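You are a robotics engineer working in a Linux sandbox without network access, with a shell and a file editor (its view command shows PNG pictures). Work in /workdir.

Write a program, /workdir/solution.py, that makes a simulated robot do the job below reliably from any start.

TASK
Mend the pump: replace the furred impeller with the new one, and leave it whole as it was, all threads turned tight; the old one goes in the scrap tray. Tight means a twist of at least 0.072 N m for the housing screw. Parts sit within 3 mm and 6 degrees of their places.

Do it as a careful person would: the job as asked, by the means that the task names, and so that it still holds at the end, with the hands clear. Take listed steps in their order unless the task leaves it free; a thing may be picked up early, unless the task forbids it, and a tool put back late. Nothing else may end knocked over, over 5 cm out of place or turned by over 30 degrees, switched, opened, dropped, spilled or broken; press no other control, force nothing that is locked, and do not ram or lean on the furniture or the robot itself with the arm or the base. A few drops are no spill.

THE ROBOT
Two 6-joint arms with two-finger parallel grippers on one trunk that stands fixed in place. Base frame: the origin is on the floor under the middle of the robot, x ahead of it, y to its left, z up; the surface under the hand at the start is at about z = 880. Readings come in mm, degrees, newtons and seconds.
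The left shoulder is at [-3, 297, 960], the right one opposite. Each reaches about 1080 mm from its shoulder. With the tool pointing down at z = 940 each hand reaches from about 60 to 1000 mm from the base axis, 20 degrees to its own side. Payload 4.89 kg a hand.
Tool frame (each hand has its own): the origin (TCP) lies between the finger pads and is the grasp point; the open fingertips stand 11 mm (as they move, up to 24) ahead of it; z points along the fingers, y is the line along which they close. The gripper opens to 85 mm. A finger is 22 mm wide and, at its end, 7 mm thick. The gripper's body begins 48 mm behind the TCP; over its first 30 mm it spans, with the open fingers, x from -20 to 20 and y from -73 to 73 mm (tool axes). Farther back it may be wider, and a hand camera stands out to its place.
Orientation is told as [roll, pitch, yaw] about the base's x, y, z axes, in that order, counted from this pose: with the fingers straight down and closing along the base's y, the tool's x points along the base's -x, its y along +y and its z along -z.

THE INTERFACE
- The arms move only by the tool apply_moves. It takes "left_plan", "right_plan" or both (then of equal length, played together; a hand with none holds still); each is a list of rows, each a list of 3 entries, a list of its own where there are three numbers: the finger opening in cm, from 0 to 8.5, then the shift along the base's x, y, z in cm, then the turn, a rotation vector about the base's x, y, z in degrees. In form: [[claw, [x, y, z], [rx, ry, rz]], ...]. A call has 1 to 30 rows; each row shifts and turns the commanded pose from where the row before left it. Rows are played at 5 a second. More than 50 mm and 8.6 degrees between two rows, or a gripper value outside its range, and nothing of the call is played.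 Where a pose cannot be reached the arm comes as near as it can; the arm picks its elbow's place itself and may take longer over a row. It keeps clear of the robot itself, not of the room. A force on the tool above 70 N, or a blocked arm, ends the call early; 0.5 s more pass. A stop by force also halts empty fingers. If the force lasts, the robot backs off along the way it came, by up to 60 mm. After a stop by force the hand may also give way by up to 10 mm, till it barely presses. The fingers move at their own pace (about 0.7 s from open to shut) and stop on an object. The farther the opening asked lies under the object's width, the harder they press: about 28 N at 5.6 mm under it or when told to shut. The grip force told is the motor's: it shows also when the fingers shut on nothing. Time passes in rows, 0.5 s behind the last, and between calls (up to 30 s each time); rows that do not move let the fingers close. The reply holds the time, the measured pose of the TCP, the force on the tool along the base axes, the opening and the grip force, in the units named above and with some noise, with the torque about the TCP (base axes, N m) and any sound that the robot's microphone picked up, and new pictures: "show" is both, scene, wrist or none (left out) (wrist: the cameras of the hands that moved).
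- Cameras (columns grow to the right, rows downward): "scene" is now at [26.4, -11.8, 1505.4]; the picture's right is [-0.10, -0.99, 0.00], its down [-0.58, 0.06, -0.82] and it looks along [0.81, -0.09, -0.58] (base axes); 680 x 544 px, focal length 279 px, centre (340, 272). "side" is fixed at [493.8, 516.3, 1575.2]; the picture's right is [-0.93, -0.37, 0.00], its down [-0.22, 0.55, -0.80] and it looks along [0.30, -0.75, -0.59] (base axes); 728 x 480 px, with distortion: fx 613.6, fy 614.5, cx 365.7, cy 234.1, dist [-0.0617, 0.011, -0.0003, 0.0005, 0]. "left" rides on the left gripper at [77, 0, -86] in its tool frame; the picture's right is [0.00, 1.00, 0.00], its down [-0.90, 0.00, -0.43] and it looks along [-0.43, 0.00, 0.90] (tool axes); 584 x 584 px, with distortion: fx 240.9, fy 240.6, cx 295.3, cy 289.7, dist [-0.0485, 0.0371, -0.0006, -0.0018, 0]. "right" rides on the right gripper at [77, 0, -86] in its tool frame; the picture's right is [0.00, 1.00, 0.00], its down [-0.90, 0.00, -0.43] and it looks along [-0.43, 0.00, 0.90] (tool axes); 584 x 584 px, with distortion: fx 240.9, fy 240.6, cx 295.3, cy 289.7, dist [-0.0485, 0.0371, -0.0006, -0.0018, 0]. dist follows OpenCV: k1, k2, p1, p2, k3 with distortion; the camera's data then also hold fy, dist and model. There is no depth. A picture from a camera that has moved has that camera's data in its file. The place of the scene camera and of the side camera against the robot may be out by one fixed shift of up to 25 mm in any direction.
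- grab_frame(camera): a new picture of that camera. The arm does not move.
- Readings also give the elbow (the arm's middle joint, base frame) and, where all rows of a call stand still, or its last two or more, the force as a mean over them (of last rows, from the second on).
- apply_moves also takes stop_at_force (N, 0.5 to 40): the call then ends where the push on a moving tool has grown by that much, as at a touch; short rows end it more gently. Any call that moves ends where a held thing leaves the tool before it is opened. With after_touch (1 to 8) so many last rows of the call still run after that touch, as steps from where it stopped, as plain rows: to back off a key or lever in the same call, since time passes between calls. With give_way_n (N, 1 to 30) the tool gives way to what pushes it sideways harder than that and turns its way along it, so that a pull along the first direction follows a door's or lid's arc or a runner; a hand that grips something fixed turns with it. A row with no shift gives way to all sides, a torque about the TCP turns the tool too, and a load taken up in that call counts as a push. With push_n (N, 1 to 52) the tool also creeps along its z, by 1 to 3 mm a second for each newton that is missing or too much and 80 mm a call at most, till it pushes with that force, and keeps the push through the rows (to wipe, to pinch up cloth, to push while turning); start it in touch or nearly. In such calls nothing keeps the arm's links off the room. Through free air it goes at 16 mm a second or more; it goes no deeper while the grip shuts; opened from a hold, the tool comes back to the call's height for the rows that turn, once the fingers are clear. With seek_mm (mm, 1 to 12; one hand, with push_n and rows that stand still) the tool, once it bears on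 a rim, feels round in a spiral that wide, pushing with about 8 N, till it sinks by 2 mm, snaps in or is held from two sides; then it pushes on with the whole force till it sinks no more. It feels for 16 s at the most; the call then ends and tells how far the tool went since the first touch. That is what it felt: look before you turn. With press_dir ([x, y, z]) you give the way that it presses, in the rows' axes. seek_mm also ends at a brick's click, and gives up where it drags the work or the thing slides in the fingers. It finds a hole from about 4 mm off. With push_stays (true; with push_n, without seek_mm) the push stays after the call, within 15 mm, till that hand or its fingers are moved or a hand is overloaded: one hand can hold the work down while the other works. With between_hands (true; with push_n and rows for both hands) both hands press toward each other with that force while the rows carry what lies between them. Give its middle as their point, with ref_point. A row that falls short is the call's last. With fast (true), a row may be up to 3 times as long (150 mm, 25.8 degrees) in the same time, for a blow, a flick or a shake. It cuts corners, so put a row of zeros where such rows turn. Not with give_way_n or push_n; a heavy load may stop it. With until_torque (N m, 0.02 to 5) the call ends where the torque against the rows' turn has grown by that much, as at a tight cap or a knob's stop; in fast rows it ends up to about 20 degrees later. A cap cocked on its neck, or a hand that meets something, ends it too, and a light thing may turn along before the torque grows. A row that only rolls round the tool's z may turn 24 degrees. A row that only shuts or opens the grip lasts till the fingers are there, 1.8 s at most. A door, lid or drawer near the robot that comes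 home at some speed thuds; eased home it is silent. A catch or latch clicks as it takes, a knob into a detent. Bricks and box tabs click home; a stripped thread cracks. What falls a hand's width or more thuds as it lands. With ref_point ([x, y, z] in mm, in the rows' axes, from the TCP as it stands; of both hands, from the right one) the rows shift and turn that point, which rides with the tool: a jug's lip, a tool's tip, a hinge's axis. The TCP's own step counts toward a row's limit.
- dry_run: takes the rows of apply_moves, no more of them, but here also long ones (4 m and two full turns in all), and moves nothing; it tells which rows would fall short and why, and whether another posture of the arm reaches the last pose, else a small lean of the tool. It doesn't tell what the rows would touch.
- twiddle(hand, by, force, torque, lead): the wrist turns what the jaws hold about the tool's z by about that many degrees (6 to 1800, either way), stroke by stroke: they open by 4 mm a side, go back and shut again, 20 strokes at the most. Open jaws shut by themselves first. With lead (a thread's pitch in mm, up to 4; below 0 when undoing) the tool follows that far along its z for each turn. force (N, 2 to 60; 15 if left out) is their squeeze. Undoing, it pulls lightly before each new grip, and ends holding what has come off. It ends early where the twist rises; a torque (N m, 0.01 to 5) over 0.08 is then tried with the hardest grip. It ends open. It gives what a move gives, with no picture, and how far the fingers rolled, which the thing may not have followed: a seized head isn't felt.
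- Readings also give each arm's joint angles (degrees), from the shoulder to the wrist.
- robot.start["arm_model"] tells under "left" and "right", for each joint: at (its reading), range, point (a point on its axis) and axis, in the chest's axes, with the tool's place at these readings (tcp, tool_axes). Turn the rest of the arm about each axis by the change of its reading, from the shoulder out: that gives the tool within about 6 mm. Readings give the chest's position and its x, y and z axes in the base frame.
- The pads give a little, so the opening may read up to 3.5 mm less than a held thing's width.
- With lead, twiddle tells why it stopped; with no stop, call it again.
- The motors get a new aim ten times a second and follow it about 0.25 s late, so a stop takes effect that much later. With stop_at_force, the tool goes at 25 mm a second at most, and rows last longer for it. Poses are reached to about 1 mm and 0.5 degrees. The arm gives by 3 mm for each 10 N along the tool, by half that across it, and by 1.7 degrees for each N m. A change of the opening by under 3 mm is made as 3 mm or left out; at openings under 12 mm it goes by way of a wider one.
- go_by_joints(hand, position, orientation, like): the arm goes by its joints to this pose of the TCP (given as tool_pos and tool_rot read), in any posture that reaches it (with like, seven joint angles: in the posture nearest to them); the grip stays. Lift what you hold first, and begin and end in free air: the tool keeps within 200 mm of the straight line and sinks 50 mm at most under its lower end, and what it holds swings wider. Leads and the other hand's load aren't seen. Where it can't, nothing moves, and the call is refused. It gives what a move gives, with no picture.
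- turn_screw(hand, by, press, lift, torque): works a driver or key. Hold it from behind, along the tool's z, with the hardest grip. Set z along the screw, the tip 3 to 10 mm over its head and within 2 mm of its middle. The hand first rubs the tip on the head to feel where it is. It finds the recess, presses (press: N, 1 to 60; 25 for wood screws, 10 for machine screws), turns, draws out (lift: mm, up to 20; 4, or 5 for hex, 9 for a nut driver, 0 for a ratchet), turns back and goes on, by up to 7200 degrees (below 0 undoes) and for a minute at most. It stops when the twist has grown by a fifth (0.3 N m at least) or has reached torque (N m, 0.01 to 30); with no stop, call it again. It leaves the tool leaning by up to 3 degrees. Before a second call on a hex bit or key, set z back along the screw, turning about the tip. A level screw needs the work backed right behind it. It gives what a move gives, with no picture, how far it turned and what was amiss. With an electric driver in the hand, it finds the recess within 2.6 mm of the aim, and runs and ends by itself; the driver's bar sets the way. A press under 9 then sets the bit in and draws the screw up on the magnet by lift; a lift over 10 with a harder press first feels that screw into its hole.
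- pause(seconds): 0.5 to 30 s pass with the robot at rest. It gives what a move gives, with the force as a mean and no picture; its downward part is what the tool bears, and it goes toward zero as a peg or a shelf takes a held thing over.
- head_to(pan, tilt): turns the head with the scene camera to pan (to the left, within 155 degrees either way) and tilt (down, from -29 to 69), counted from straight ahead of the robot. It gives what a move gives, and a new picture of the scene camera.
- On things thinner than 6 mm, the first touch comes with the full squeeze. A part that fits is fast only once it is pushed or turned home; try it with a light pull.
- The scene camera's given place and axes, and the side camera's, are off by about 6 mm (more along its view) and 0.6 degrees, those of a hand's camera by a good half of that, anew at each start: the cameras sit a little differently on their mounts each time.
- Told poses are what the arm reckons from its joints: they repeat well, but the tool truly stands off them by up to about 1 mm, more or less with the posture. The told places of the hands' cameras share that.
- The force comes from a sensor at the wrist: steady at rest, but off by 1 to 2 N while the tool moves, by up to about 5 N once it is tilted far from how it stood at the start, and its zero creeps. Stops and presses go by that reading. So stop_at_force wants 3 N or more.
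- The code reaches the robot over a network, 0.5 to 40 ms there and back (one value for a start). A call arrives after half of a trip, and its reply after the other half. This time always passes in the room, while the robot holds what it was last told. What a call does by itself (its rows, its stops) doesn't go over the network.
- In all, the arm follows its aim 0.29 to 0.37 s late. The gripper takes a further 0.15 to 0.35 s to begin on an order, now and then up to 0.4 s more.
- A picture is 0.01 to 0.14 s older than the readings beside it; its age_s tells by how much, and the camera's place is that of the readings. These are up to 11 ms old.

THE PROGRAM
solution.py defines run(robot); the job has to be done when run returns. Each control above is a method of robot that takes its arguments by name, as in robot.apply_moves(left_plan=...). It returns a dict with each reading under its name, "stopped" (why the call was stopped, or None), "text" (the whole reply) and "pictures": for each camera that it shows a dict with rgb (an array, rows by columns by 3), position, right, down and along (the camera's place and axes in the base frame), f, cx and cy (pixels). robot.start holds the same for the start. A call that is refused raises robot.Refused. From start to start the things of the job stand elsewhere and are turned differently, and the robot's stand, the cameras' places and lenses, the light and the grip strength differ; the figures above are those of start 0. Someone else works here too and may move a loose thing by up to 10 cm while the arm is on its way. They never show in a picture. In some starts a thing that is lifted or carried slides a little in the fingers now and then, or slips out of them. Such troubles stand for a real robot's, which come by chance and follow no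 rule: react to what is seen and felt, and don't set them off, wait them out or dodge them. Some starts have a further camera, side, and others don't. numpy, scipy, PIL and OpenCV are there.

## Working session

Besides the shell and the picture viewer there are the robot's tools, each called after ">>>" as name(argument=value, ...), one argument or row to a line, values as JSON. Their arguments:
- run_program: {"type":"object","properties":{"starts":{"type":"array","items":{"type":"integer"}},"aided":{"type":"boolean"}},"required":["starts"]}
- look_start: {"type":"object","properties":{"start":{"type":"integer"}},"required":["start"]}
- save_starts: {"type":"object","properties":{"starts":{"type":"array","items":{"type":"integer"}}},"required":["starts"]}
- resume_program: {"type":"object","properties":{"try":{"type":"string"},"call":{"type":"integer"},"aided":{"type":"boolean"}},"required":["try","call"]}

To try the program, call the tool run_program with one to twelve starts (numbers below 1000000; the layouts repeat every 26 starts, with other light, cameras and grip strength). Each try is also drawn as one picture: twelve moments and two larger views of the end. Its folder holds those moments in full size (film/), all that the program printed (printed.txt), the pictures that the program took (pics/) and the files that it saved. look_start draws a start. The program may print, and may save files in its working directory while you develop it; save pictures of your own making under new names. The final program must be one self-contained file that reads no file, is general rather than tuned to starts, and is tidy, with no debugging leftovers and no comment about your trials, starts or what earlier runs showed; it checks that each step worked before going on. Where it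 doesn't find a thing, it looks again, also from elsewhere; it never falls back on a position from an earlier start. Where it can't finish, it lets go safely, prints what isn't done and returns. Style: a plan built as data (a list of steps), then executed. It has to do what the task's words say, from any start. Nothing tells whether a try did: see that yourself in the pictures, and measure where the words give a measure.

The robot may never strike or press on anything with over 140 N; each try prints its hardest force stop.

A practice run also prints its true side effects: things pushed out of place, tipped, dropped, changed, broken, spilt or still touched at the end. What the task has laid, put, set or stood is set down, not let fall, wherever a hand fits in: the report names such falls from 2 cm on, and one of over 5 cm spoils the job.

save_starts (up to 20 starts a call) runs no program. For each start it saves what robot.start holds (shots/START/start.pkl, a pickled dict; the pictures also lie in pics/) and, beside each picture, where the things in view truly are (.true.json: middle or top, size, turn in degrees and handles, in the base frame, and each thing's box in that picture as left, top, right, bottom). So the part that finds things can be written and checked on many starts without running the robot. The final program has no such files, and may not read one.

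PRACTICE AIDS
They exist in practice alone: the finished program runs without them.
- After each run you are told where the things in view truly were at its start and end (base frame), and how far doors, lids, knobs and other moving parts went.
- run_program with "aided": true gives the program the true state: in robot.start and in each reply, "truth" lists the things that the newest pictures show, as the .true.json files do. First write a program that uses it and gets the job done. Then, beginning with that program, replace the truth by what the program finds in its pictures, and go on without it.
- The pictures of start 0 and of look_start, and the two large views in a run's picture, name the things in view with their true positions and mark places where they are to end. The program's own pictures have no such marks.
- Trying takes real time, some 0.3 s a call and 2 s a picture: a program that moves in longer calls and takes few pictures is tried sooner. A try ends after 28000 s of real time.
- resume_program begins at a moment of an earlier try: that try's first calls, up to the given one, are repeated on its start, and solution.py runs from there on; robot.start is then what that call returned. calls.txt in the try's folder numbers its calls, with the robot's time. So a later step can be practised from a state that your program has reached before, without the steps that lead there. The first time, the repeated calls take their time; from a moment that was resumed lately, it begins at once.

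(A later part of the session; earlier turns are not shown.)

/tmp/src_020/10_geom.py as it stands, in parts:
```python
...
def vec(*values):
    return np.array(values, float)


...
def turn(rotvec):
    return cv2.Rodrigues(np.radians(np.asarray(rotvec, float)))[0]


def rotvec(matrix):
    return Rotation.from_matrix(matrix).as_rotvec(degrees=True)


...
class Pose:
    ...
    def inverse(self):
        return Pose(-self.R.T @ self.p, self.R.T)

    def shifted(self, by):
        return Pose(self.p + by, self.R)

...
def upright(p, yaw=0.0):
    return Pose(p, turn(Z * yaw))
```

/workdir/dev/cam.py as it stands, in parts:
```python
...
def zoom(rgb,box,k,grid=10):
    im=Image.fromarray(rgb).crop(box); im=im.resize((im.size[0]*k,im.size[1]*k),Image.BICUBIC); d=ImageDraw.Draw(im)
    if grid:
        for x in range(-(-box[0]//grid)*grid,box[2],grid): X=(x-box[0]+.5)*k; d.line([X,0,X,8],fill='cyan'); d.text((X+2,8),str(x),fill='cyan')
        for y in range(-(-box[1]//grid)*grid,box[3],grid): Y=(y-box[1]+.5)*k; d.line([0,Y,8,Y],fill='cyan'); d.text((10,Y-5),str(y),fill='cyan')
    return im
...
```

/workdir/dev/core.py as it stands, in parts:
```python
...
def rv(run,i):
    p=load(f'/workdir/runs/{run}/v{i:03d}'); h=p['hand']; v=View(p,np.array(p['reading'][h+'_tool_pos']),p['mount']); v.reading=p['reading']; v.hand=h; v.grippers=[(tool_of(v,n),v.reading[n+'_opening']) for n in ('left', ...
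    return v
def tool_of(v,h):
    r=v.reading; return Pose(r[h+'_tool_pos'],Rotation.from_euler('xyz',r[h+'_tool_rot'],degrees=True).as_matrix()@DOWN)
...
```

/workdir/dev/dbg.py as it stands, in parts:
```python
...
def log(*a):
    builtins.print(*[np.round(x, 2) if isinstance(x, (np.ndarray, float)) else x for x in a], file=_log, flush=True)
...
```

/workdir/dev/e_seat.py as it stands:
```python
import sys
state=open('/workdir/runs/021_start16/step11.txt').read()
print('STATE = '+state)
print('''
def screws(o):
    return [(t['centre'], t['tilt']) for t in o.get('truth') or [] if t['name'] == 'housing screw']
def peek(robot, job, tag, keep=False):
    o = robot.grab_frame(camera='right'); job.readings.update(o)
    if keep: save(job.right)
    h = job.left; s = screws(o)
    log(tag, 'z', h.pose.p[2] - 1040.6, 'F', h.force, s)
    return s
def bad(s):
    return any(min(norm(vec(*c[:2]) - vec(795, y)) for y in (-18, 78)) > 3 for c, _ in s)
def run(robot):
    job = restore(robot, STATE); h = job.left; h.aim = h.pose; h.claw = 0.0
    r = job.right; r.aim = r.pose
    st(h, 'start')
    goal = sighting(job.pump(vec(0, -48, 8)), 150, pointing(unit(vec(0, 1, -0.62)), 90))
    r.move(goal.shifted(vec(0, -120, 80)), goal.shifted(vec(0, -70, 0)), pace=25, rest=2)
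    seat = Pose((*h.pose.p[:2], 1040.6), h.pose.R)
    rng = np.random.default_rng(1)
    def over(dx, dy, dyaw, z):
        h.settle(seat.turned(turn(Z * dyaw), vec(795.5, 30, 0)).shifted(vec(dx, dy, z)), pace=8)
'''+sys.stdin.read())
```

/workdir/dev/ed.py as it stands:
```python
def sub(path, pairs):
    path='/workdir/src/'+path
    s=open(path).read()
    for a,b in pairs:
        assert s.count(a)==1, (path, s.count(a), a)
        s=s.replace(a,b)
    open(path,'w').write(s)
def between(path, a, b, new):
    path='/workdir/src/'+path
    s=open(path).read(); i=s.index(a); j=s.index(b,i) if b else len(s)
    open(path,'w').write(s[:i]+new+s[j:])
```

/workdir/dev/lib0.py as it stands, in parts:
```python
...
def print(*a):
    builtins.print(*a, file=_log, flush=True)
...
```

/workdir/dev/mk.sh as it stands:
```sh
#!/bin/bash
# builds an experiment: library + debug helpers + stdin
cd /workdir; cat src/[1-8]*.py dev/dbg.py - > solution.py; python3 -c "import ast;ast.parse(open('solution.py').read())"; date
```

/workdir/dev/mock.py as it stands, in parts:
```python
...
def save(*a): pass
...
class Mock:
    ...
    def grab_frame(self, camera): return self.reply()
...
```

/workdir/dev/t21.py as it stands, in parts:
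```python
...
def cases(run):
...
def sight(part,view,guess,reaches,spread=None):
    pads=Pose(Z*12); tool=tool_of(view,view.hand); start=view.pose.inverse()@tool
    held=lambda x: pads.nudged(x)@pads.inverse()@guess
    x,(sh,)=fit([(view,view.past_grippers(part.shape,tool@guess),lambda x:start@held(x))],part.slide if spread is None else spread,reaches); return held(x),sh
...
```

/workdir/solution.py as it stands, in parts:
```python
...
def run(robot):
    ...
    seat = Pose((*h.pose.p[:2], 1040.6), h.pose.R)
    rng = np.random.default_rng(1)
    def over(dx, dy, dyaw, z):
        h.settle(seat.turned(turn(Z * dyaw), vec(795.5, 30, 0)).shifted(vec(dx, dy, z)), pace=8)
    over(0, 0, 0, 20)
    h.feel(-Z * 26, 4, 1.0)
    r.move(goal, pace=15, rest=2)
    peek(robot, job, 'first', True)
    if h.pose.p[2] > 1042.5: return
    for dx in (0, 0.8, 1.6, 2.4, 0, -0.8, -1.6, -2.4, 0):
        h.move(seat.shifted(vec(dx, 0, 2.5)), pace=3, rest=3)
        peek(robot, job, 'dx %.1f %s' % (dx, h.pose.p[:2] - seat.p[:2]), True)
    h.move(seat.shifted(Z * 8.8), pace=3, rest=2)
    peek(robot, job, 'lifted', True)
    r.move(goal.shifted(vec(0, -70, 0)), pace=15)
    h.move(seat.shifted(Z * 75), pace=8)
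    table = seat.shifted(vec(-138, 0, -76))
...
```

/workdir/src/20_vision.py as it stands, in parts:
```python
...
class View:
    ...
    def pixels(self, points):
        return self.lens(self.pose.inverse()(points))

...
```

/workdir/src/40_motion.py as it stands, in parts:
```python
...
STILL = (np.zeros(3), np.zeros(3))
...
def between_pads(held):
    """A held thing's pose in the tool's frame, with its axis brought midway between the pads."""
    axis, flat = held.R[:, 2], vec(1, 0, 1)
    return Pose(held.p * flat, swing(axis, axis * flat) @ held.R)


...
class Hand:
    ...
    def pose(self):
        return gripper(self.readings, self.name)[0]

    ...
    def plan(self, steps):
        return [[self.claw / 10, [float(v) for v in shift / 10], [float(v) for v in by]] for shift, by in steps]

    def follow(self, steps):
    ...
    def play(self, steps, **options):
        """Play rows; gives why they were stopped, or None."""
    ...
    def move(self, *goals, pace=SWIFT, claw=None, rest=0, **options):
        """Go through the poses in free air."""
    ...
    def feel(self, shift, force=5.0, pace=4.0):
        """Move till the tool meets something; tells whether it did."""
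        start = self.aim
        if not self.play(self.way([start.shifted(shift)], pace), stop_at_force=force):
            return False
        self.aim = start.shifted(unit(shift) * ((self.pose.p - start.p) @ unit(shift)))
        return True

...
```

```bash
cd /workdir; grep -v -E "pic|STOP" runs/029_start16/log.txt | sed 's/\.0\b//g' | cut -c1-200; cd dev; python3 - <<'EOF'
from core import *
run='029_start16'; ims=[]
n=len(glob.glob(f'/workdir/runs/{run}/v*.pkl'))
for i in range(13,n+1):
    v=rv(run,i); c=v.pixels(vec(657,30-48,890)[None])[0].astype(int)
    ims.append((255*(np.array(zoom(v.rgb,(c[0]-25,c[1]-22,c[0]+25,c[1]+28),5,0))[::-1,::-1]/255)**0.8).astype(np.uint8))
while len(ims)%5: ims.append(ims[-1]*0)
Image.fromarray(np.vstack([np.hstack(ims[i:i+5]) for i in range(0,len(ims),5)])).save('/tmp/a.png')
EOF
```

```text
start t 572.5 left [793.9, 31.1, 1102.6] [-0.3, -4.9, -27.9] F [-0.1, -0.3, -0.3] T [0.08, 0.02, 0.03] op 31.7 21.2 J 27.6 -9.6 
first z 4.4 F [ 0.2 -0.3 -1.4] [([795, 77, 962], 0), ([795, -19, 962], 0)]Traceback (most recent call last):
  File "<stdin>", line 8, in <module>
    return _nx.concatenate(arrs, 0, dtype=dtype, casting=casting)
           ~~~~~~~~~~~~~~~^^^^^^^^^^^^^^^^^^^^^^^^^^^^^^^^^^^^^^^
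ValueError: need at least one array to concatenate
```

View /tmp/a.png

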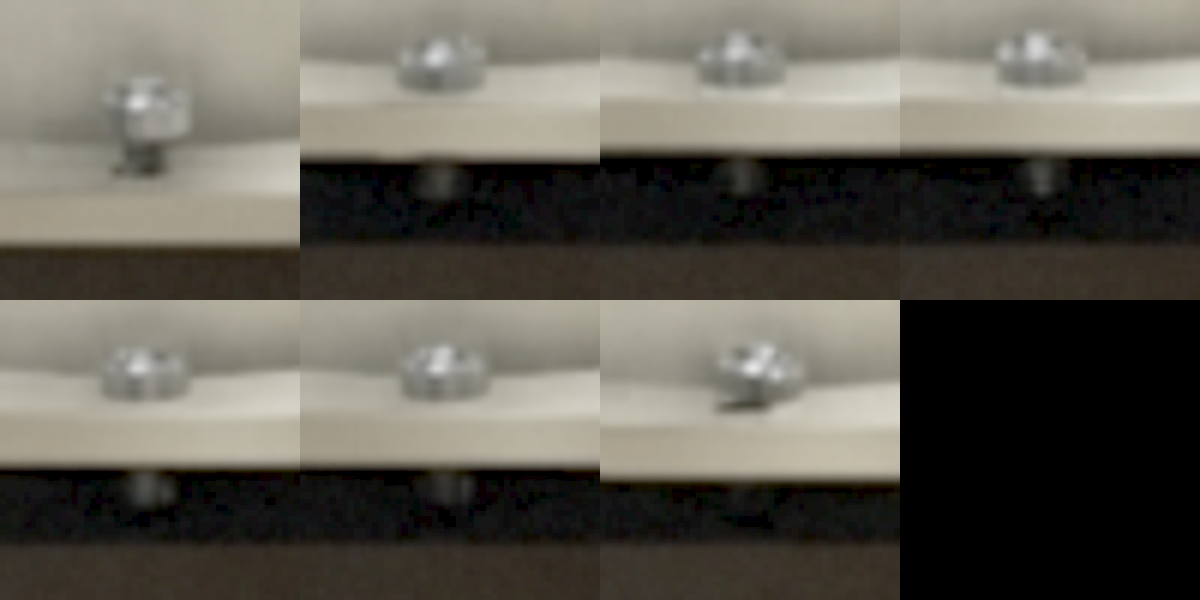

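```bash
cd /workdir && sed -i 's/if h.pose.p\[2\] > 1042.5: return/if h.pose.p[2] > 1049: return/' solution.py dev/e_loop.txt; rm /tmp/a.png
```

```text
(no output)
```

>>> resume_program(
  try="021_start16",
  call=255,
  aided=true,
)

```text
start 16: the program ran to its end; ended at 630 s after 51 calls; force stops 0; side effects: drainpump housing is still touched; picture: runs/030_start16/film.png
truly, at the start (base frame, mm): new impeller middle [712.0, -97.0, 901.0], turned 9.0 degrees; pump housing middle [786.0, 30.0, 998.0], turned -90.0 degrees; housing screw middle [795.0, -18.0, 957.0], turned -90.0 degrees; drainpump scrap top [793.0, 168.0, 894.0], turned -96.0 degrees; cross screwdriver middle [855.0, -145.0, 905.0], turned -90.0 degrees; pump motor middle [795.0, 30.0, 934.0], turned -90.0 degrees
truly, at the end (base frame, mm): strainer middle [796.0, 28.0, 981.0], turned -91.0 degrees; pump housing middle [649.0, 29.0, 926.0], turned -90.0 degrees; housing screw middle [659.0, 78.0, 888.0], turned 54.0 degrees; housing screw middle [659.0, -19.0, 888.0], turned 145.0 degrees; furred impeller middle [793.0, 167.0, 907.0], turned -67.0 degrees; drainpump scrap top [793.0, 168.0, 894.0], turned -96.0 degrees; pump motor middle [796.0, 29.0, 934.0], turned -90.0 degrees; drain pump job board middle [805.0, 30.0, 893.0], turned -90.0 degrees; scrap tray middle [793.0, 168.0, 904.0], turned -96.0 degrees; cross screwdriver middle [851.0, -146.0, 905.0], turned -91.0 degrees; washed stamp middle [950.0, -310.0, 915.0], turned -90.0 degrees; drain pump leaflet middle [1068.0, 147.0, 1013.0], turned -88.0 degrees; tickets drawer middle [804.0, 350.0, 698.0], slid to 0.0 (shut 0.0, open 390.0)
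truly, parts that move: ticket printer power switch turns from 0 (shut) to 24 (open) degrees: -0 at the start, -0 to -0 on the way, -0 at the end; ticket printer print key slides from 0 (shut) to 3 (open) mm: -0 at the start, -0 to -0 on the way, -0 at the end; ticket printer lid turns from 0 (shut) to 95 (open) degrees: -0 at the start, -0 to -0 on the way, -0 at the end; tickets drawer slides from 0 (shut) to 390 (open) mm: 0 at the start, 0 to 0 on the way, 0 at the end
```

```bash
cd /workdir; grep -v -E "pic|STOP" runs/030_start16/log.txt | sed 's/\.0\b//g' | cut -c1-200; cd dev; python3 - <<'EOF'
from core import *
run='030_start16'; ims=[]
n=len(glob.glob(f'/workdir/runs/{run}/v*.pkl'))
for i in range(12,n+1):
    v=rv(run,i); c=v.pixels(vec(657,30-48,890)[None])[0].astype(int)
    ims.append((255*(np.array(zoom(v.rgb,(c[0]-25,c[1]-22,c[0]+25,c[1]+28),5,0))[::-1,::-1]/255)**0.8).astype(np.uint8))
while len(ims)%5: ims.append(ims[-1]*0)
Image.fromarray(np.vstack([np.hstack(ims[i:i+5]) for i in range(0,len(ims),5)])).save('/tmp/a.png')
EOF
```

```text
start t 572.5 left [793.9, 31.1, 1102.6] [-0.3, -4.9, -27.9] F [-0.1, -0.3, -0.3] T [0.08, 0.02, 0.03] op 31.7 21.2 J 27.6 -9.6 
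first z -0.2 F [-0.7  0.1  0.8] [([796, 78, 962], 0), ([795, -18, 962], 0)]
dx 0 [0.4 0.2] z 2.6 F [-0.2 -0.4 -0.8] [([796, 78, 962], 0), ([795, -18, 962], 0)]
dx 0.8 [0.4 0.2] z 2.6 F [-0.1 -0.4 -0.8] [([796, 78, 962], 0), ([795, -18, 962], 0)]
dx 1.6 [1.4 0.1] z 2.2 F [-1.7 -0.4 -1. ] [([796, 78, 962], 0), ([795, -18, 962], 0)]
dx 2.4 [1.8 0.1] z 2.8 F [-2.4 -1.1 -0.7] [([796, 78, 962], 0), ([795, -18, 962], 0)]
dx 0 [0.3 0.3] z 2.9 F [ 0.3 -0.7 -0.3] [([796, 78, 962], 0), ([795, -18, 962], 0)]
dx -0.8 [-0.2  0.3] z 2.4 F [ 1.4 -0.7 -0.5] [([796, 78, 962], 0), ([795, -18, 962], 0)]
dx -1.6 [-0.9  0.3] z 2.9 F [ 1.2 -0.4 -0.2] [([796, 78, 962], 0), ([795, -18, 962], 0)]
dx -2.4 [-1.4  0.4] z 2.5 F [ 1.7  0.2 -0.6] [([796, 78, 962], 0), ([795, -18, 962], 0)]
dx 0 [0.2 0.2] z 3 F [-0.9 -0.1  0.3] [([796, 78, 962], 0), ([795, -18, 962], 0)]
lifted z 9.2 F [ 0.1  0.2 -0.6] [([795, 77, 966], 0), ([795, -19, 966], 0)]
over table z -55 F [-0.2  0.3 -0.6] [([657, 78, 901], 0), ([657, -19, 902], 0)]
table dx 0 [0.6 0. ] z -71.9 F [ 0.   0.  -0.1] [([658, 78, 888], 0), ([657, -19, 888], 0)]
table dx 1 [ 1.6 -0.2] z -72.3 F [-0.4 -0.3  0.3] [([658, 78, 888], 0), ([658, -19, 888], 0)]
table dx 2 [ 1.6 -0.2] z -72.3 F [-0.3  0.   0.3] [([658, 78, 888], 0), ([658, -19, 888], 0)]
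table dx 3 [ 3.4 -0.1] z -71.9 F [-0.1  0.  -0.2] [([660, 78, 888], 0), ([660, -19, 888], 0)]
table dx 5 [ 5.2 -0.1] z -72.3 F [-0.4 -0.5 -0.8] [([662, 78, 888], 0), ([662, -19, 888], 0)]
table dx 4 [ 4.4 -0.4] z -72.4 F [-0.5  0.  -0.8] [([662, 78, 888], 0), ([662, -19, 888], 0)]
table dx 3 [ 3.4 -0.1] z -71.7 F [-0.2  0.2 -0.7] [([662, 78, 888], 0), ([662, -19, 888], 0)]
table dx 2 [ 2.5 -0.3] z -71.9 F [-0.1 -0.4 -0.4] [([661, 78, 888], 0), ([661, -19, 888], 0)]
table dx 0 [ 0.3 -0.2] z -72.5 F [-0.3  0.2 -0.3] [([659, 78, 888], 0), ([659, -19, 888], 0)]
```

View /tmp/a.png

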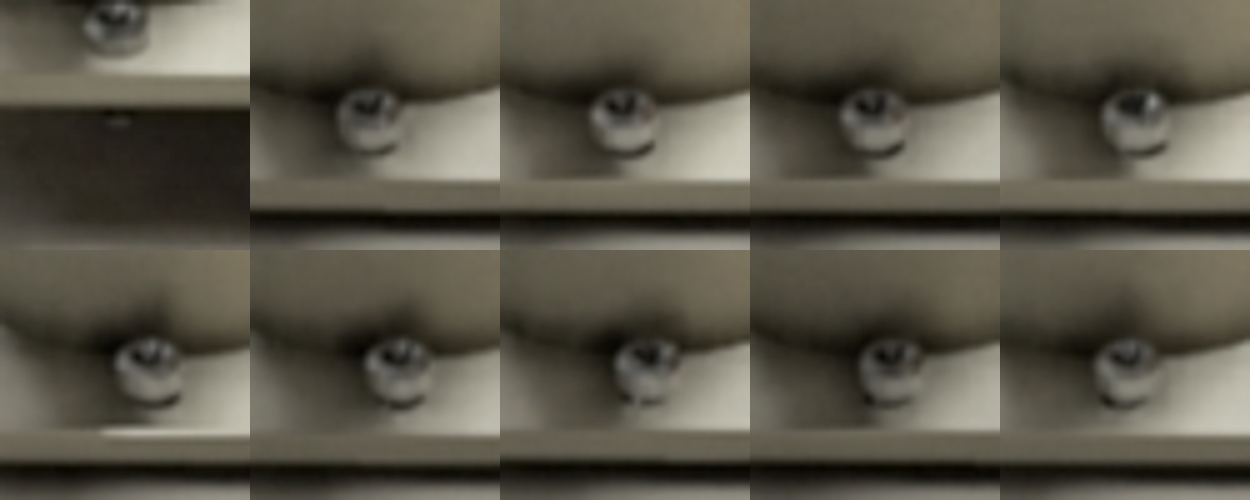

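```bash
cd /workdir && cat > dev/e_ab.txt <<'EOF'
    over(0, 0, 0, 20)
    h.feel(-Z * 26, 4, 1.0)
    r.move(goal, pace=15, rest=2)
    peek(robot, job, 'first', True)
    if h.pose.p[2] > 1049: return
    mid = seat.shifted(vec(0.3, 0.1, 0))
    for k in range(TRIALS):
        d = turn(Z * (90 + 135 * k)) @ X * 1.7
        a, b = MODE[k // 8 % len(MODE)]
        h.move(mid.shifted(a * d + Z * 2.5), pace=3, rest=1)
        h.move(mid.shifted(a * d + Z * 8.8), pace=3, rest=1)
        if a != b: h.move(mid.shifted(b * d + Z * 8.8), pace=3, rest=2)
        f, p = h.force, h.pose.p - mid.p
        peek(robot, job, 'pre', True)
        h.move(mid.shifted(b * d + Z * 2.5), pace=1.6, rest=1)
        s = screws(robot.grab_frame(camera='right'))
        ok = len(s) == 2 and all(c[2] == 962 and t < 2 for c, t in s)
        log('TRIAL', k, (a, b), d.round(1)[:2], p.round(1), f, h.force, '' if ok else s)
        if bad(s) or any(t > 6 for _, t in s): break
EOF
(echo "    TRIALS, MODE = 32, [(1, 1), (1, 0)]"; cat dev/e_ab.txt) | python3 dev/e_seat.py | dev/mk.sh
```

```text
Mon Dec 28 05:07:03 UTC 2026
```

>>> resume_program(
  try="021_start16",
  call=255,
  aided=true,
)

```text
start 16: the program ran to its end; ended at 740 s after 182 calls; force stops 0; side effects: drainpump housing is still touched; picture: runs/031_start16/film.png
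truly, at the start (base frame, mm): new impeller middle [712.0, -97.0, 901.0], turned 9.0 degrees; pump housing middle [786.0, 30.0, 998.0], turned -90.0 degrees; housing screw middle [795.0, -18.0, 957.0], turned -90.0 degrees; drainpump scrap top [793.0, 168.0, 894.0], turned -96.0 degrees; cross screwdriver middle [855.0, -145.0, 905.0], turned -90.0 degrees; pump motor middle [795.0, 30.0, 934.0], turned -90.0 degrees
truly, at the end (base frame, mm): strainer middle [795.0, 29.0, 981.0], turned -91.0 degrees; pump housing middle [786.0, 30.0, 998.0], turned -91.0 degrees; housing screw middle [796.0, 78.0, 962.0], turned 20.0 degrees; housing screw middle [795.0, -19.0, 962.0], turned 101.0 degrees; furred impeller middle [793.0, 167.0, 907.0], turned -67.0 degrees; drainpump scrap top [793.0, 168.0, 894.0], turned -96.0 degrees; pump motor middle [795.0, 29.0, 934.0], turned -91.0 degrees; drain pump job board middle [805.0, 29.0, 893.0], turned -90.0 degrees; cross screwdriver middle [851.0, -146.0, 905.0], turned -91.0 degrees; scrap tray middle [793.0, 168.0, 904.0], turned -96.0 degrees; drain pump leaflet middle [1068.0, 147.0, 1013.0], turned -88.0 degrees; washed stamp middle [950.0, -310.0, 915.0], turned -90.0 degrees; ticket printer power switch middle [1104.0, -250.0, 944.0], turned to -0.0 degrees (shut 0.0, open 24.0); ticket printer print key middle [1145.0, -248.0, 992.0], slid to -0.0 (shut 0.0, open 3.0); ticket printer middle [1200.0, -210.0, 935.0], turned -90.0 degrees
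truly, parts that move: ticket printer power switch turns from 0 (shut) to 24 (open) degrees: -0 at the start, -0 to -0 on the way, -0 at the end; ticket printer print key slides from 0 (shut) to 3 (open) mm: -0 at the start, -0 to -0 on the way, -0 at the end
```

```bash
cd /workdir; grep -E "first|TRIAL" runs/031_start16/log.txt | sed 's/\.0\b//g' | cut -c1-200
```

```text
first z 4.4 F [ 0.  -0.5 -1.3] [([795, 77, 962], 0), ([795, -19, 962], 0)]
TRIAL 0 (1, 1) [0.  1.7] [-0.2  1.9  9.9] [ 0.4 -0.4 -0.5] [-0.1 -0.2  0.2] 
TRIAL 1 (1, 1) [-1.2 -1.2] [-1.2 -1.3 11.3] [-0.4  1.4  1.2] [0.4 1.9 0.9] 
TRIAL 2 (1, 1) [ 1.7 -0. ] [ 1.1 -0.5 10.4] [-0.8 -0.1 -0.5] [-0.7  0.2 -0.3] 
TRIAL 3 (1, 1) [-1.2  1.2] [-1.4  1.2  9.5] [-0.4 -0.2 -0.7] [-0.6 -0.1 -0.8] 
TRIAL 4 (1, 1) [-0.  -1.7] [ 0.  -1.6  9.9] [ 0.2  2.8 -0.9] [-0.1  1.8  0.2] 
TRIAL 5 (1, 1) [1.2 1.2] [0.8 1.  9. ] [-1.8  0.1 -0.3] [-1.5  1.   6.1] [([796, 77, 962], 1), ([794, -18, 963], 1)]
TRIAL 6 (1, 1) [-1.7  0. ] [-2.   0.3  8.6] [ 1.1  1.3 -0.5] [0.1 1.8 0.4] 
TRIAL 7 (1, 1) [ 1.2 -1.2] [ 0.5 -1.2  8.2] [-1.   0.4 -0.5] [-0.3  0.2 -0.3] 
TRIAL 8 (1, 0) [-0.   1.7] [-1.   0.3  8.4] [-0.5  0.8 -0.6] [-0.4  0.6 -0.2] 
TRIAL 9 (1, 0) [-1.2 -1.2] [-0.4 -0.   8.6] [-0.3  0.1 -0.5] [-1.1 -0.1 -0.5] 
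TRIAL 10 (1, 0) [ 1.7 -0. ] [-0.3 -0.1  8.4] [ 1.5 -0.1 -0.1] [ 0.  -0.1  0. ] 
TRIAL 11 (1, 0) [-1.2  1.2] [-1.  -0.1  8.1] [-0.9  1.2 -0.8] [-0.3 -0.4 -0.2] 
TRIAL 12 (1, 0) [ 0.  -1.7] [-0.3  0.1  8.1] [-0.1  0.5 -0.9] [-1.3  0.8  1. ] 
TRIAL 13 (1, 0) [1.2 1.2] [-0.1 -0.3  7.9] [ 1.2  0.4 -0.2] [-0.8 -0.1  0. ] 
TRIAL 14 (1, 0) [-1.7 -0. ] [-1.   0.1  7.7] [-0.8 -0.5 -1.4] [-0.7  0.5  0.1] 
TRIAL 15 (1, 0) [ 1.2 -1.2] [-0.3 -0.2  8.2] [ 1.3 -0.8 -0.4] [-0.9  0.3 -0.2] 
TRIAL 16 (1, 1) [-0.   1.7] [-0.8  1.5  8. ] [-1.1 -1.1 -1.1] [-2.  -3.2  1.6] 
TRIAL 17 (1, 1) [-1.2 -1.2] [-1.3 -0.8  7.4] [ 1.7  0.9 -1.7] [0.7 2.5 0.7] 
TRIAL 18 (1, 1) [ 1.7 -0. ] [1.  0.2 7.5] [-2.5 -1.  -1.2] [-2.   0.2  3.2] 
TRIAL 19 (1, 1) [-1.2  1.2] [-1.6  1.   7.5] [ 0.   0.3 -1.3] [ 0.8 -1.   2.5] 
TRIAL 20 (1, 1) [-0.  -1.7] [-0.4 -1.4  6.9] [ 0.5  2.9 -1.5] [-0.4  2.2  3.1] 
TRIAL 21 (1, 1) [1.2 1.2] [0.4 0.5 7.2] [-0.8  0.1 -0.7] [-0.7 -0.8  2.4] 
TRIAL 22 (1, 1) [-1.7 -0. ] [-2.   0.4  6.8] [ 0.6  0.4 -1.2] [ 1.4 -0.8  3. ] 
TRIAL 23 (1, 1) [ 1.2 -1.2] [ 0.4 -1.3  7.2] [-0.2  0.8 -0.4] [-1.8  1.5  3.4] 
TRIAL 24 (1, 0) [0.  1.7] [-0.8  0.4  6.5] [-0.5 -0.2  0. ] [ 0.5 -1.   2.8] 
TRIAL 25 (1, 0) [-1.2 -1.2] [-0.8 -0.   7.2] [ 0.   0.5 -1.4] [-0.4  0.4  2. ] 
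TRIAL 26 (1, 0) [ 1.7 -0. ] [ 0.3 -0.1  7. ] [ 0.1 -0.2 -0.8] [-1.1  0.1  1.5] 
TRIAL 27 (1, 0) [-1.2  1.2] [-0.6 -0.2  6.8] [-1.8 -0.1 -0.5] [ 1.  -0.6  3.4] 
TRIAL 28 (1, 0) [-0.  -1.7] [-0.5 -0.3  6.8] [ 0.1 -0.4 -1.2] [-1.1  0.2  3.3] 
TRIAL 29 (1, 0) [1.2 1.2] [-0.3  0.1  7.1] [ 0.9  0.7 -0.2] [-1.  -0.1  3.3] 
TRIAL 30 (1, 0) [-1.7  0. ] [-0.8  0.2  6.1] [-2.2 -0.4  0.1] [0.  0.1 3.4] 
TRIAL 31 (1, 0) [ 1.2 -1.2] [-0.3 -0.   6.4] [ 1.  -0.2  0.6] [-1.3 -0.4  4.3] 
```

```bash
cd /workdir && python3 - <<'EOF'
import sys; sys.path.insert(0,'dev')
from ed import *
sub('40_motion.py',[
('''        return [[self.claw / 10, [float(v) for v in shift / 10], [float(v) for v in by]] for shift, by in steps]
''','''        """Rows in tenths of a millimetre and of a degree, rounded so that no error adds up."""
        rows = np.diff(np.round(np.cumsum(steps, axis=0), 1), axis=0, prepend=0)
        return [[self.claw / 10, (shift / 10).tolist(), by.tolist()] for shift, by in rows]
'''),
])
EOF
python3 dev/e_seat.py <<'EOF' | dev/mk.sh
    held = seat.inverse() @ upright((795.5, 30, 955))
    def err(goal):
        e = (goal @ held).inverse() @ h.pose @ held
        return '(%5.2f %5.2f %4.1f y%5.2f)' % (*e.p, e.yaw)
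    for k in range(14):
        goal = seat.shifted(vec(*rng.normal(0, 1, 2), 16))
        h.aim = h.pose
        h.move(goal.shifted(vec(*rng.normal(0, 20, 2), 70)), pace=20)
        h.move(goal.shifted(Z * 62), pace=20, rest=2)
        out = []
        for z in ((46, 32, 21, 13, 9.5, 6) if k % 2 else (50, 40, 31, 23, 17, 13, 9.5, 6)):
            h.aim = h.pose
            h.move(goal.shifted(Z * z), pace=4 if z > 12 else 1.5, rest=1)
            out.append(err(goal.shifted(Z * z)))
        log(' '.join(out[:1] + out[-5:]))
    for k in range(4):
        h.aim = h.pose; p0 = h.pose.p
        out = []
        rows = 40
        t = np.arange(rows + 1); rad = np.minimum(t / 2, 1) * 2.6 * (1 - t / rows)
        path = np.stack([rad * np.cos(t * np.pi / 4), rad * np.sin(t * np.pi / 4), 0 * t], 1)
        h.play([(d, np.zeros(3)) for d in np.diff(path, axis=0)] + [STILL])
        log('spiral', h.pose.p - p0)
        h.move(h.aim.shifted(Z * 5), pace=2, rest=1)
        log('   up', h.pose.p - p0)
EOF
```

```text
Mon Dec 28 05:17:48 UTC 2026
```

>>> resume_program(
  try="021_start16",
  call=255,
  aided=true,
)

```text
start 16: the program crashed; ended at 668 s after 67 calls; force stops 0; side effects: drainpump housing is still touched; picture: runs/032_start16/film.png
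truly, at the start (base frame, mm): new impeller middle [712.0, -97.0, 901.0], turned 9.0 degrees; pump housing middle [786.0, 30.0, 998.0], turned -90.0 degrees; housing screw middle [795.0, -18.0, 957.0], turned -90.0 degrees; drainpump scrap top [793.0, 168.0, 894.0], turned -96.0 degrees; cross screwdriver middle [855.0, -145.0, 905.0], turned -90.0 degrees; pump motor middle [795.0, 30.0, 934.0], turned -90.0 degrees
truly, at the end (base frame, mm): strainer middle [795.0, 29.0, 981.0], turned -90.0 degrees; pump housing middle [811.0, 16.0, 1059.0], turned -90.0 degrees; housing screw middle [821.0, 64.0, 1018.0], turned 44.0 degrees; housing screw middle [820.0, -33.0, 1018.0], turned 140.0 degrees; furred impeller middle [793.0, 167.0, 907.0], turned -67.0 degrees; drainpump scrap top [793.0, 168.0, 894.0], turned -96.0 degrees; cross screwdriver middle [851.0, -146.0, 905.0], turned -91.0 degrees; pump motor middle [795.0, 29.0, 934.0], turned -90.0 degrees; drain pump job board middle [805.0, 30.0, 893.0], turned -90.0 degrees; scrap tray middle [793.0, 168.0, 904.0], turned -96.0 degrees; washed stamp middle [950.0, -310.0, 915.0], turned -90.0 degrees; drain pump leaflet middle [1068.0, 147.0, 1013.0], turned -88.0 degrees; ticket printer power switch middle [1104.0, -250.0, 944.0], turned to -0.0 degrees (shut 0.0, open 24.0); ticket printer print key middle [1145.0, -248.0, 992.0], slid to -0.0 (shut 0.0, open 3.0); ticket printer middle [1200.0, -210.0, 935.0], turned -90.0 degrees; ticket printer lid middle [1233.0, -211.0, 997.0], turned to -0.0 degrees (shut 0.0, open 95.0)
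truly, parts that move: ticket printer power switch turns from 0 (shut) to 24 (open) degrees: -0 at the start, -0 to -0 on the way, -0 at the end; ticket printer print key slides from 0 (shut) to 3 (open) mm: -0 at the start, -0 to -0 on the way, -0 at the end; ticket printer lid turns from 0 (shut) to 95 (open) degrees: -0 at the start, -0 to -0 on the way, -0 at the end
Traceback (most recent call last):
  File "solution.py", line 1756, in run
    h.move(goal.shifted(vec(*rng.normal(0, 20, 2), 70)), pace=20)
    ~~~~~~^^^^^^^^^^^^^^^^^^^^^^^^^^^^^^^^^^^^^^^^^^^^^^^^^^^^^^^
  File "solution.py", line 771, in move
    raise Trouble(f"the {self.name} hand fell short of its goal")
<run_path>.Trouble: the left hand fell short of its goal
```

```bash
cd /workdir; cat runs/032_start16/log.txt | cut -c1-200; cat runs/032_start16/printed.txt | tail -5
```

```text
start t 572.5 left [793.9, 31.1, 1102.6] [-0.3, -4.9, -27.9] F [-0.1, -0.3, -0.3] T [0.08, 0.02, 0.03] op 31.7 21.2 J 27.6 -9.6 
( 0.59  0.27 -0.6 y 0.01) ( 0.09  0.27  0.1 y 0.01) (-0.18  0.02 -0.2 y-0.02) (-0.31 -0.03  0.3 y 0.01) ( 0.69 -0.23 -0.1 y 0.01) (-0.58 -0.31  0.2 y-0.01)
( 0.83  0.15  0.6 y 0.01) ( 0.13 -0.15 -0.5 y 0.01) (-0.74 -0.30  0.3 y-0.02) ( 0.30  0.02  0.0 y 0.01) ( 0.30 -0.28  0.4 y 0.01) ( 0.50  0.72 -0.4 y 0.01)
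(-0.50 -0.59  0.4 y-0.01) (-0.10  0.11 -0.5 y-0.01) (-0.80  0.11  0.4 y-0.01) ( 0.40  0.01 -0.3 y-0.01) ( 0.40 -0.37 -0.2 y 0.01) ( 0.50  0.53  0.5 y 0.01)
(-0.50  0.47 -0.3 y-0.01) (-0.50  0.47  0.3 y-0.01) ( 1.00 -0.72 -0.4 y 0.01) (-0.91  1.17 -0.3 y 0.03) ( 1.47  0.02  0.4 y 0.02) (-0.40 -0.03  0.1 y-0.01)
( 0.48 -0.68 -0.6 y-0.03) ( 0.37 -0.13  0.0 y 0.51) ( 0.06  0.15 -0.1 y 0.01) ( 0.36 -0.25  0.4 y 0.01) ( 0.46 -0.05  0.0 y 0.01) (-1.44  0.34 -0.2 y-0.01)
( 0.62  0.01  0.3 y 0.00) ( 0.72 -0.19  0.0 y 0.00) (-0.28 -0.09  0.2 y 0.00) (-0.38 -0.19 -0.3 y 0.00) ( 0.02 -0.11  0.3 y-0.02) (-0.11 -0.22 -0.4 y-0.00)
( 1.31 -0.51  0.1 y-0.00) (-0.09  0.19  0.2 y-0.00) (-0.19  0.19  0.8 y-0.00) (-0.09 -0.71 -0.1 y-0.00) ( 0.21 -0.01 -0.4 y-0.00) ( 0.11  0.19  0.1 y-0.00)
    h.move(goal.shifted(vec(*rng.normal(0, 20, 2), 70)), pace=20)
    ~~~~~~^^^^^^^^^^^^^^^^^^^^^^^^^^^^^^^^^^^^^^^^^^^^^^^^^^^^^^^
  File "solution.py", line 771, in move
    raise Trouble(f"the {self.name} hand fell short of its goal")
<run_path>.Trouble: the left hand fell short of its goal
```

```bash
cd /workdir/dev && cat > t23.py <<'EOF'
import sys
sys.path.insert(0,'/workdir/dev')
from t21 import *
for run in sys.argv[1:]:
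    for part,pose,a,b in cases(run):
        if part.name!='housing': continue
        va,vb=rv(run,a),rv(run,b); held=tool_of(va,va.hand).inverse()@pose
        sp=vec(2,0.5,2,0.3,3,2)
        s0,h0=sight(part,va,held,(5,4,3,2,1.5),sp); w,hw=sight(part,vb,s0,(5,4,3,2,1.5),sp)
        d0=held.inverse()@s0; d=s0.inverse()@w
        print(run[4:].ljust(8),'first',d0.p.round(1),rotvec(d0.R).round(1),round(h0,2),'hover',d.p.round(1),rotvec(d.R).round(1),round(hw,2))
EOF
python3 t23.py 020_start0 020_start1 020_start2 020_start4 020_start16 020_start21 020_start3 020_start7 020_start9 020_start11 021_start16 021_start4
```

```text
start0   first [ 0.  -0.1  0.1] [ 0.  -0.   0.1] 0.91 hover [ 1.   0.2 -0.4] [ 0.1 -0.7 -0.2] 0.72
start0   first [ 0.3  0.7 -0.1] [ 0.1 -0.1  0.3] 0.83 hover [-0.3  0.   0.2] [ 0.   0.2 -0. ] 0.82
start1   first [-0.1 -0.6 -0.6] [-0.   0.1 -0.1] 0.84 hover [ 1.1 -0.3 -0. ] [-0.2 -0.8  0.3] 0.76
start1   first [ 0.6 -0.6 -0.4] [-0.2 -0.5 -0.2] 0.79 hover [-0.9  0.2 -0.2] [ 0.3  0.6 -0.1] 0.77
start2   first [-0.5  0.4 -0.2] [-0.   0.2  0.2] 0.9 hover [0.9 0.3 0. ] [ 0.2 -0.7 -0.2] 0.73
start2   first [ 0.4  0.2 -0. ] [ 0.1 -0.3  0. ] 0.78 hover [-0.7 -0.2  0.1] [-0.1  0.4  0.1] 0.78
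start4   first [-0.2  0.3  0. ] [ 0.  -0.  -0.3] 0.91 hover [1.3 0.3 0. ] [ 0.2 -1.   0.1] 0.78
start4   first [ 0.9  0.3 -0.1] [ 0.2 -0.7  0.2] 0.82 hover [-0.5 -0.1 -0.1] [-0.1  0.4 -0.5] 0.79
start16  first [ 0.3  0.5 -0.1] [ 0.2  0.1 -0.3] 0.8 hover [ 1.  -0.3  0.6] [-0.4 -0.9  0.3] 0.65
start16  first [ 0.6 -0.4  0.5] [-0.3 -0.6 -0.3] 0.77 hover [-0.9  0.2 -0.4] [ 0.3  0.8 -0.1] 0.71
start21  first [ 0.  -0.3 -0.7] [-0.2  0.1  0.1] 0.84 hover [0.7 0.3 0.3] [ 0.3 -0.6 -0.4] 0.77
start21  first [ 0.5  0.5 -0.4] [ 0.1 -0.4 -0.3] 0.85 hover [-0.5 -0.   0.2] [0.  0.3 0.3] 0.91
start3   first [ 0.  -0.4  0. ] [-0.1 -0.1 -0.2] 0.85 hover [ 0.7 -0.1 -0.5] [ 0.  -0.3  0.2] 0.8
start3   first [ 0.6 -0.2 -0.2] [-0.2 -0.4 -0.2] 0.86 hover [-0.6  0.3  0.1] [0.2 0.4 0.1] 0.83
start7   first [0.2 0.5 0.4] [ 0.  -0.2 -0.2] 0.82 hover [ 1.  -0.3 -0.5] [-0.2 -0.6  0.5] 0.68
start7   first [ 0.7 -0.5  0.1] [-0.3 -0.6 -0. ] 0.78 hover [-1.   0.1 -0.2] [ 0.3  0.7 -0. ] 0.71
start9   first [-0.1 -0.7 -0.2] [-0.4  0.5  0.4] 0.72 hover [1.4 0.2 0.7] [ 0.4 -1.2 -0.2] 0.65
start9   first [ 0.7 -0.4  0. ] [ 0.1 -0.4 -0.3] 0.76 hover [-0.2  0.   0.2] [ 0.   0.1 -0.3] 0.62
start11  first [-0.1  0.5 -0.2] [ 0.1 -0.1 -0. ] 0.88 hover [1.4 0.3 0.1] [ 0.2 -1.  -0. ] 0.82
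start11  first [ 1.   0.1 -0.4] [ 0.3 -0.6 -0.1] 0.79 hover [-0.6 -0.  -0. ] [-0.   0.4 -0.1] 0.76
start16  first [-0.1 -0.4  0.1] [ 0.1  0.1 -0. ] 0.79 hover [ 1.1 -0.3 -0.1] [-0.2 -0.8  0.2] 0.69
start16  first [ 0.9 -0.5  0.3] [-0.3 -0.6 -0.3] 0.79 hover [-1.   0.3  0. ] [ 0.2  0.6 -0.1] 0.8
start4   first [ 0.4 -0.2 -0.4] [-0.  -0.1  0. ] 0.89 hover [1.3 0.2 0.1] [ 0.2 -0.9 -0.2] 0.75
start4   first [0.1 0.9 0.1] [ 0.2 -0.6  0.3] 0.8 hover [-0.7  0.1 -0.1] [-0.   0.5 -0.2] 0.83
```

```bash
cd /workdir/dev && cat > t23.py <<'EOF'
import sys
sys.path.insert(0,'/workdir/dev')
from t21 import *
rows={}
for run in sys.argv[1:]:
    for part,pose,a,b in cases(run):
        va,vb=rv(run,a),rv(run,b); held=between_pads(tool_of(va,va.hand).inverse()@pose)
        sp=vec(2,1,2,0.3,3,2)
        w,hw=max(((w,h-0.01*dz) for dz in (0,3,6,9) for w,h in [sight(part,vb,held.shifted(Z*dz),(5,4,3,2,1.5),sp)]),key=lambda t:t[1])
        w=between_pads(w); top=Z*part.height
        rows.setdefault((part.name[:6],pose.p[2]>930),[]).append(f'{run[9:]}:{(w.p-held.p)[0]:.1f},{(w(top)-held(top))[0]:.1f},z{(w.p-held.p)[2]:.1f},y{(held.inverse()@w).yaw:.1f},{hw:.2f}')
for k,v in rows.items(): print(k,'  '.join(v))
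EOF
python3 t23.py 020_start0 020_start1 020_start2 020_start4 020_start16 020_start21 020_start3 020_start7 020_start9 020_start11 021_start16 021_start4
```

```text
('housin', np.True_) 0:-0.9,-0.1,z0.5,y-0.0,0.71  1:-1.2,-0.2,z0.5,y0.2,0.73  2:-0.8,0.2,z0.1,y-0.0,0.73  4:-1.4,0.1,z0.3,y-0.1,0.74  16:-1.1,0.1,z-0.5,y0.0,0.66  21:-0.5,0.1,z0.4,y-0.3,0.76  3:-0.8,-0.2,z0.5,y0.0,0.79  7:-1.0,0.1,z0.3,y0.4,0.64  9:-1.0,0.1,z-0.4,y0.2,0.65  11:-1.5,0.2,z0.1,y-0.1,0.82  16:-1.3,-0.3,z0.1,y0.2,0.70  4:-1.6,-0.2,z0.5,y-0.1,0.75
('strain', np.True_) 0:1.3,1.3,z-1.3,y0.8,0.64  1:1.0,0.6,z-0.8,y0.5,0.72  2:0.5,0.5,z-0.8,y-0.8,0.53  4:0.9,0.6,z-0.6,y-0.3,0.57  4:0.7,0.5,z-0.4,y-0.0,0.73  16:0.9,0.4,z-0.0,y0.2,0.63  21:0.5,0.7,z-0.9,y-0.6,0.70  3:1.1,0.8,z-0.3,y-0.5,0.61  7:0.5,0.4,z0.4,y-0.2,0.57  9:0.2,0.9,z-0.8,y0.2,0.46  11:1.2,1.2,z-1.8,y0.5,0.75  16:0.9,0.4,z0.4,y1.1,0.64  4:1.2,1.3,z-2.0,y0.6,0.78
('furred', np.True_) 0:0.7,0.7,z0.7,y0.2,0.50  1:0.6,0.5,z0.4,y-0.9,0.65  2:-0.4,-0.1,z2.9,y0.1,0.44  4:0.3,0.5,z3.3,y-0.1,0.25  16:0.1,0.0,z0.5,y-0.6,0.55  21:0.9,1.2,z1.2,y-0.0,0.39  3:-0.3,-0.1,z0.4,y-0.4,0.51  7:-0.4,-0.7,z1.7,y-1.8,0.50  9:-0.3,0.0,z3.4,y-0.0,0.34  11:-0.2,-0.3,z-0.1,y-0.1,0.37  16:-0.4,-0.3,z0.7,y-0.2,0.49  4:0.1,-0.1,z-0.1,y-0.7,0.47
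('strain', np.False_) 0:0.9,0.6,z-0.6,y-0.2,0.72  1:0.5,0.3,z-1.0,y-0.2,0.80  2:0.3,0.1,z-0.2,y-0.1,0.71  4:1.6,1.5,z3.3,y0.8,0.77  16:0.6,0.0,z-1.1,y0.1,0.74  21:0.5,0.4,z-0.2,y1.3,0.63  3:0.5,0.0,z-0.9,y-0.0,0.85  7:0.8,0.2,z-1.0,y-0.2,0.79  9:0.8,0.7,z-0.7,y0.2,0.60  11:0.5,-0.1,z-0.7,y-0.6,0.70  16:0.6,0.2,z-1.1,y-0.1,0.76  4:1.2,0.9,z4.9,y-0.4,0.79
('housin', np.False_) 0:-0.3,-0.3,z-0.1,y0.2,0.82  1:0.1,-0.1,z0.5,y-0.4,0.78  2:0.3,0.2,z-0.0,y0.1,0.79  4:-0.4,0.0,z0.3,y-0.4,0.82  16:0.2,-0.1,z-0.1,y-0.5,0.72  21:-0.1,0.1,z0.3,y0.0,0.91  3:0.0,0.1,z0.1,y-0.0,0.84  7:0.1,-0.0,z0.1,y-0.1,0.72  9:-0.2,0.3,z-0.2,y-0.6,0.62  11:-0.1,-0.0,z0.4,y0.1,0.81  16:0.0,-0.0,z-0.4,y-0.4,0.80  4:0.2,0.3,z-0.1,y0.3,0.85
('new im', np.False_) 4:1.5,0.6,z-0.4,y-0.3,0.64  21:1.2,0.7,z0.1,y-1.5,0.57  3:1.3,0.6,z-0.3,y-0.7,0.65  7:1.9,0.9,z-0.9,y-0.3,0.73  9:1.4,1.1,z0.6,y0.5,0.48  11:1.3,0.7,z-0.1,y-0.3,0.72  4:1.5,0.7,z-0.3,y-0.8,0.69
('new im', np.True_) 7:1.1,0.5,z-0.6,y0.2,0.61
```

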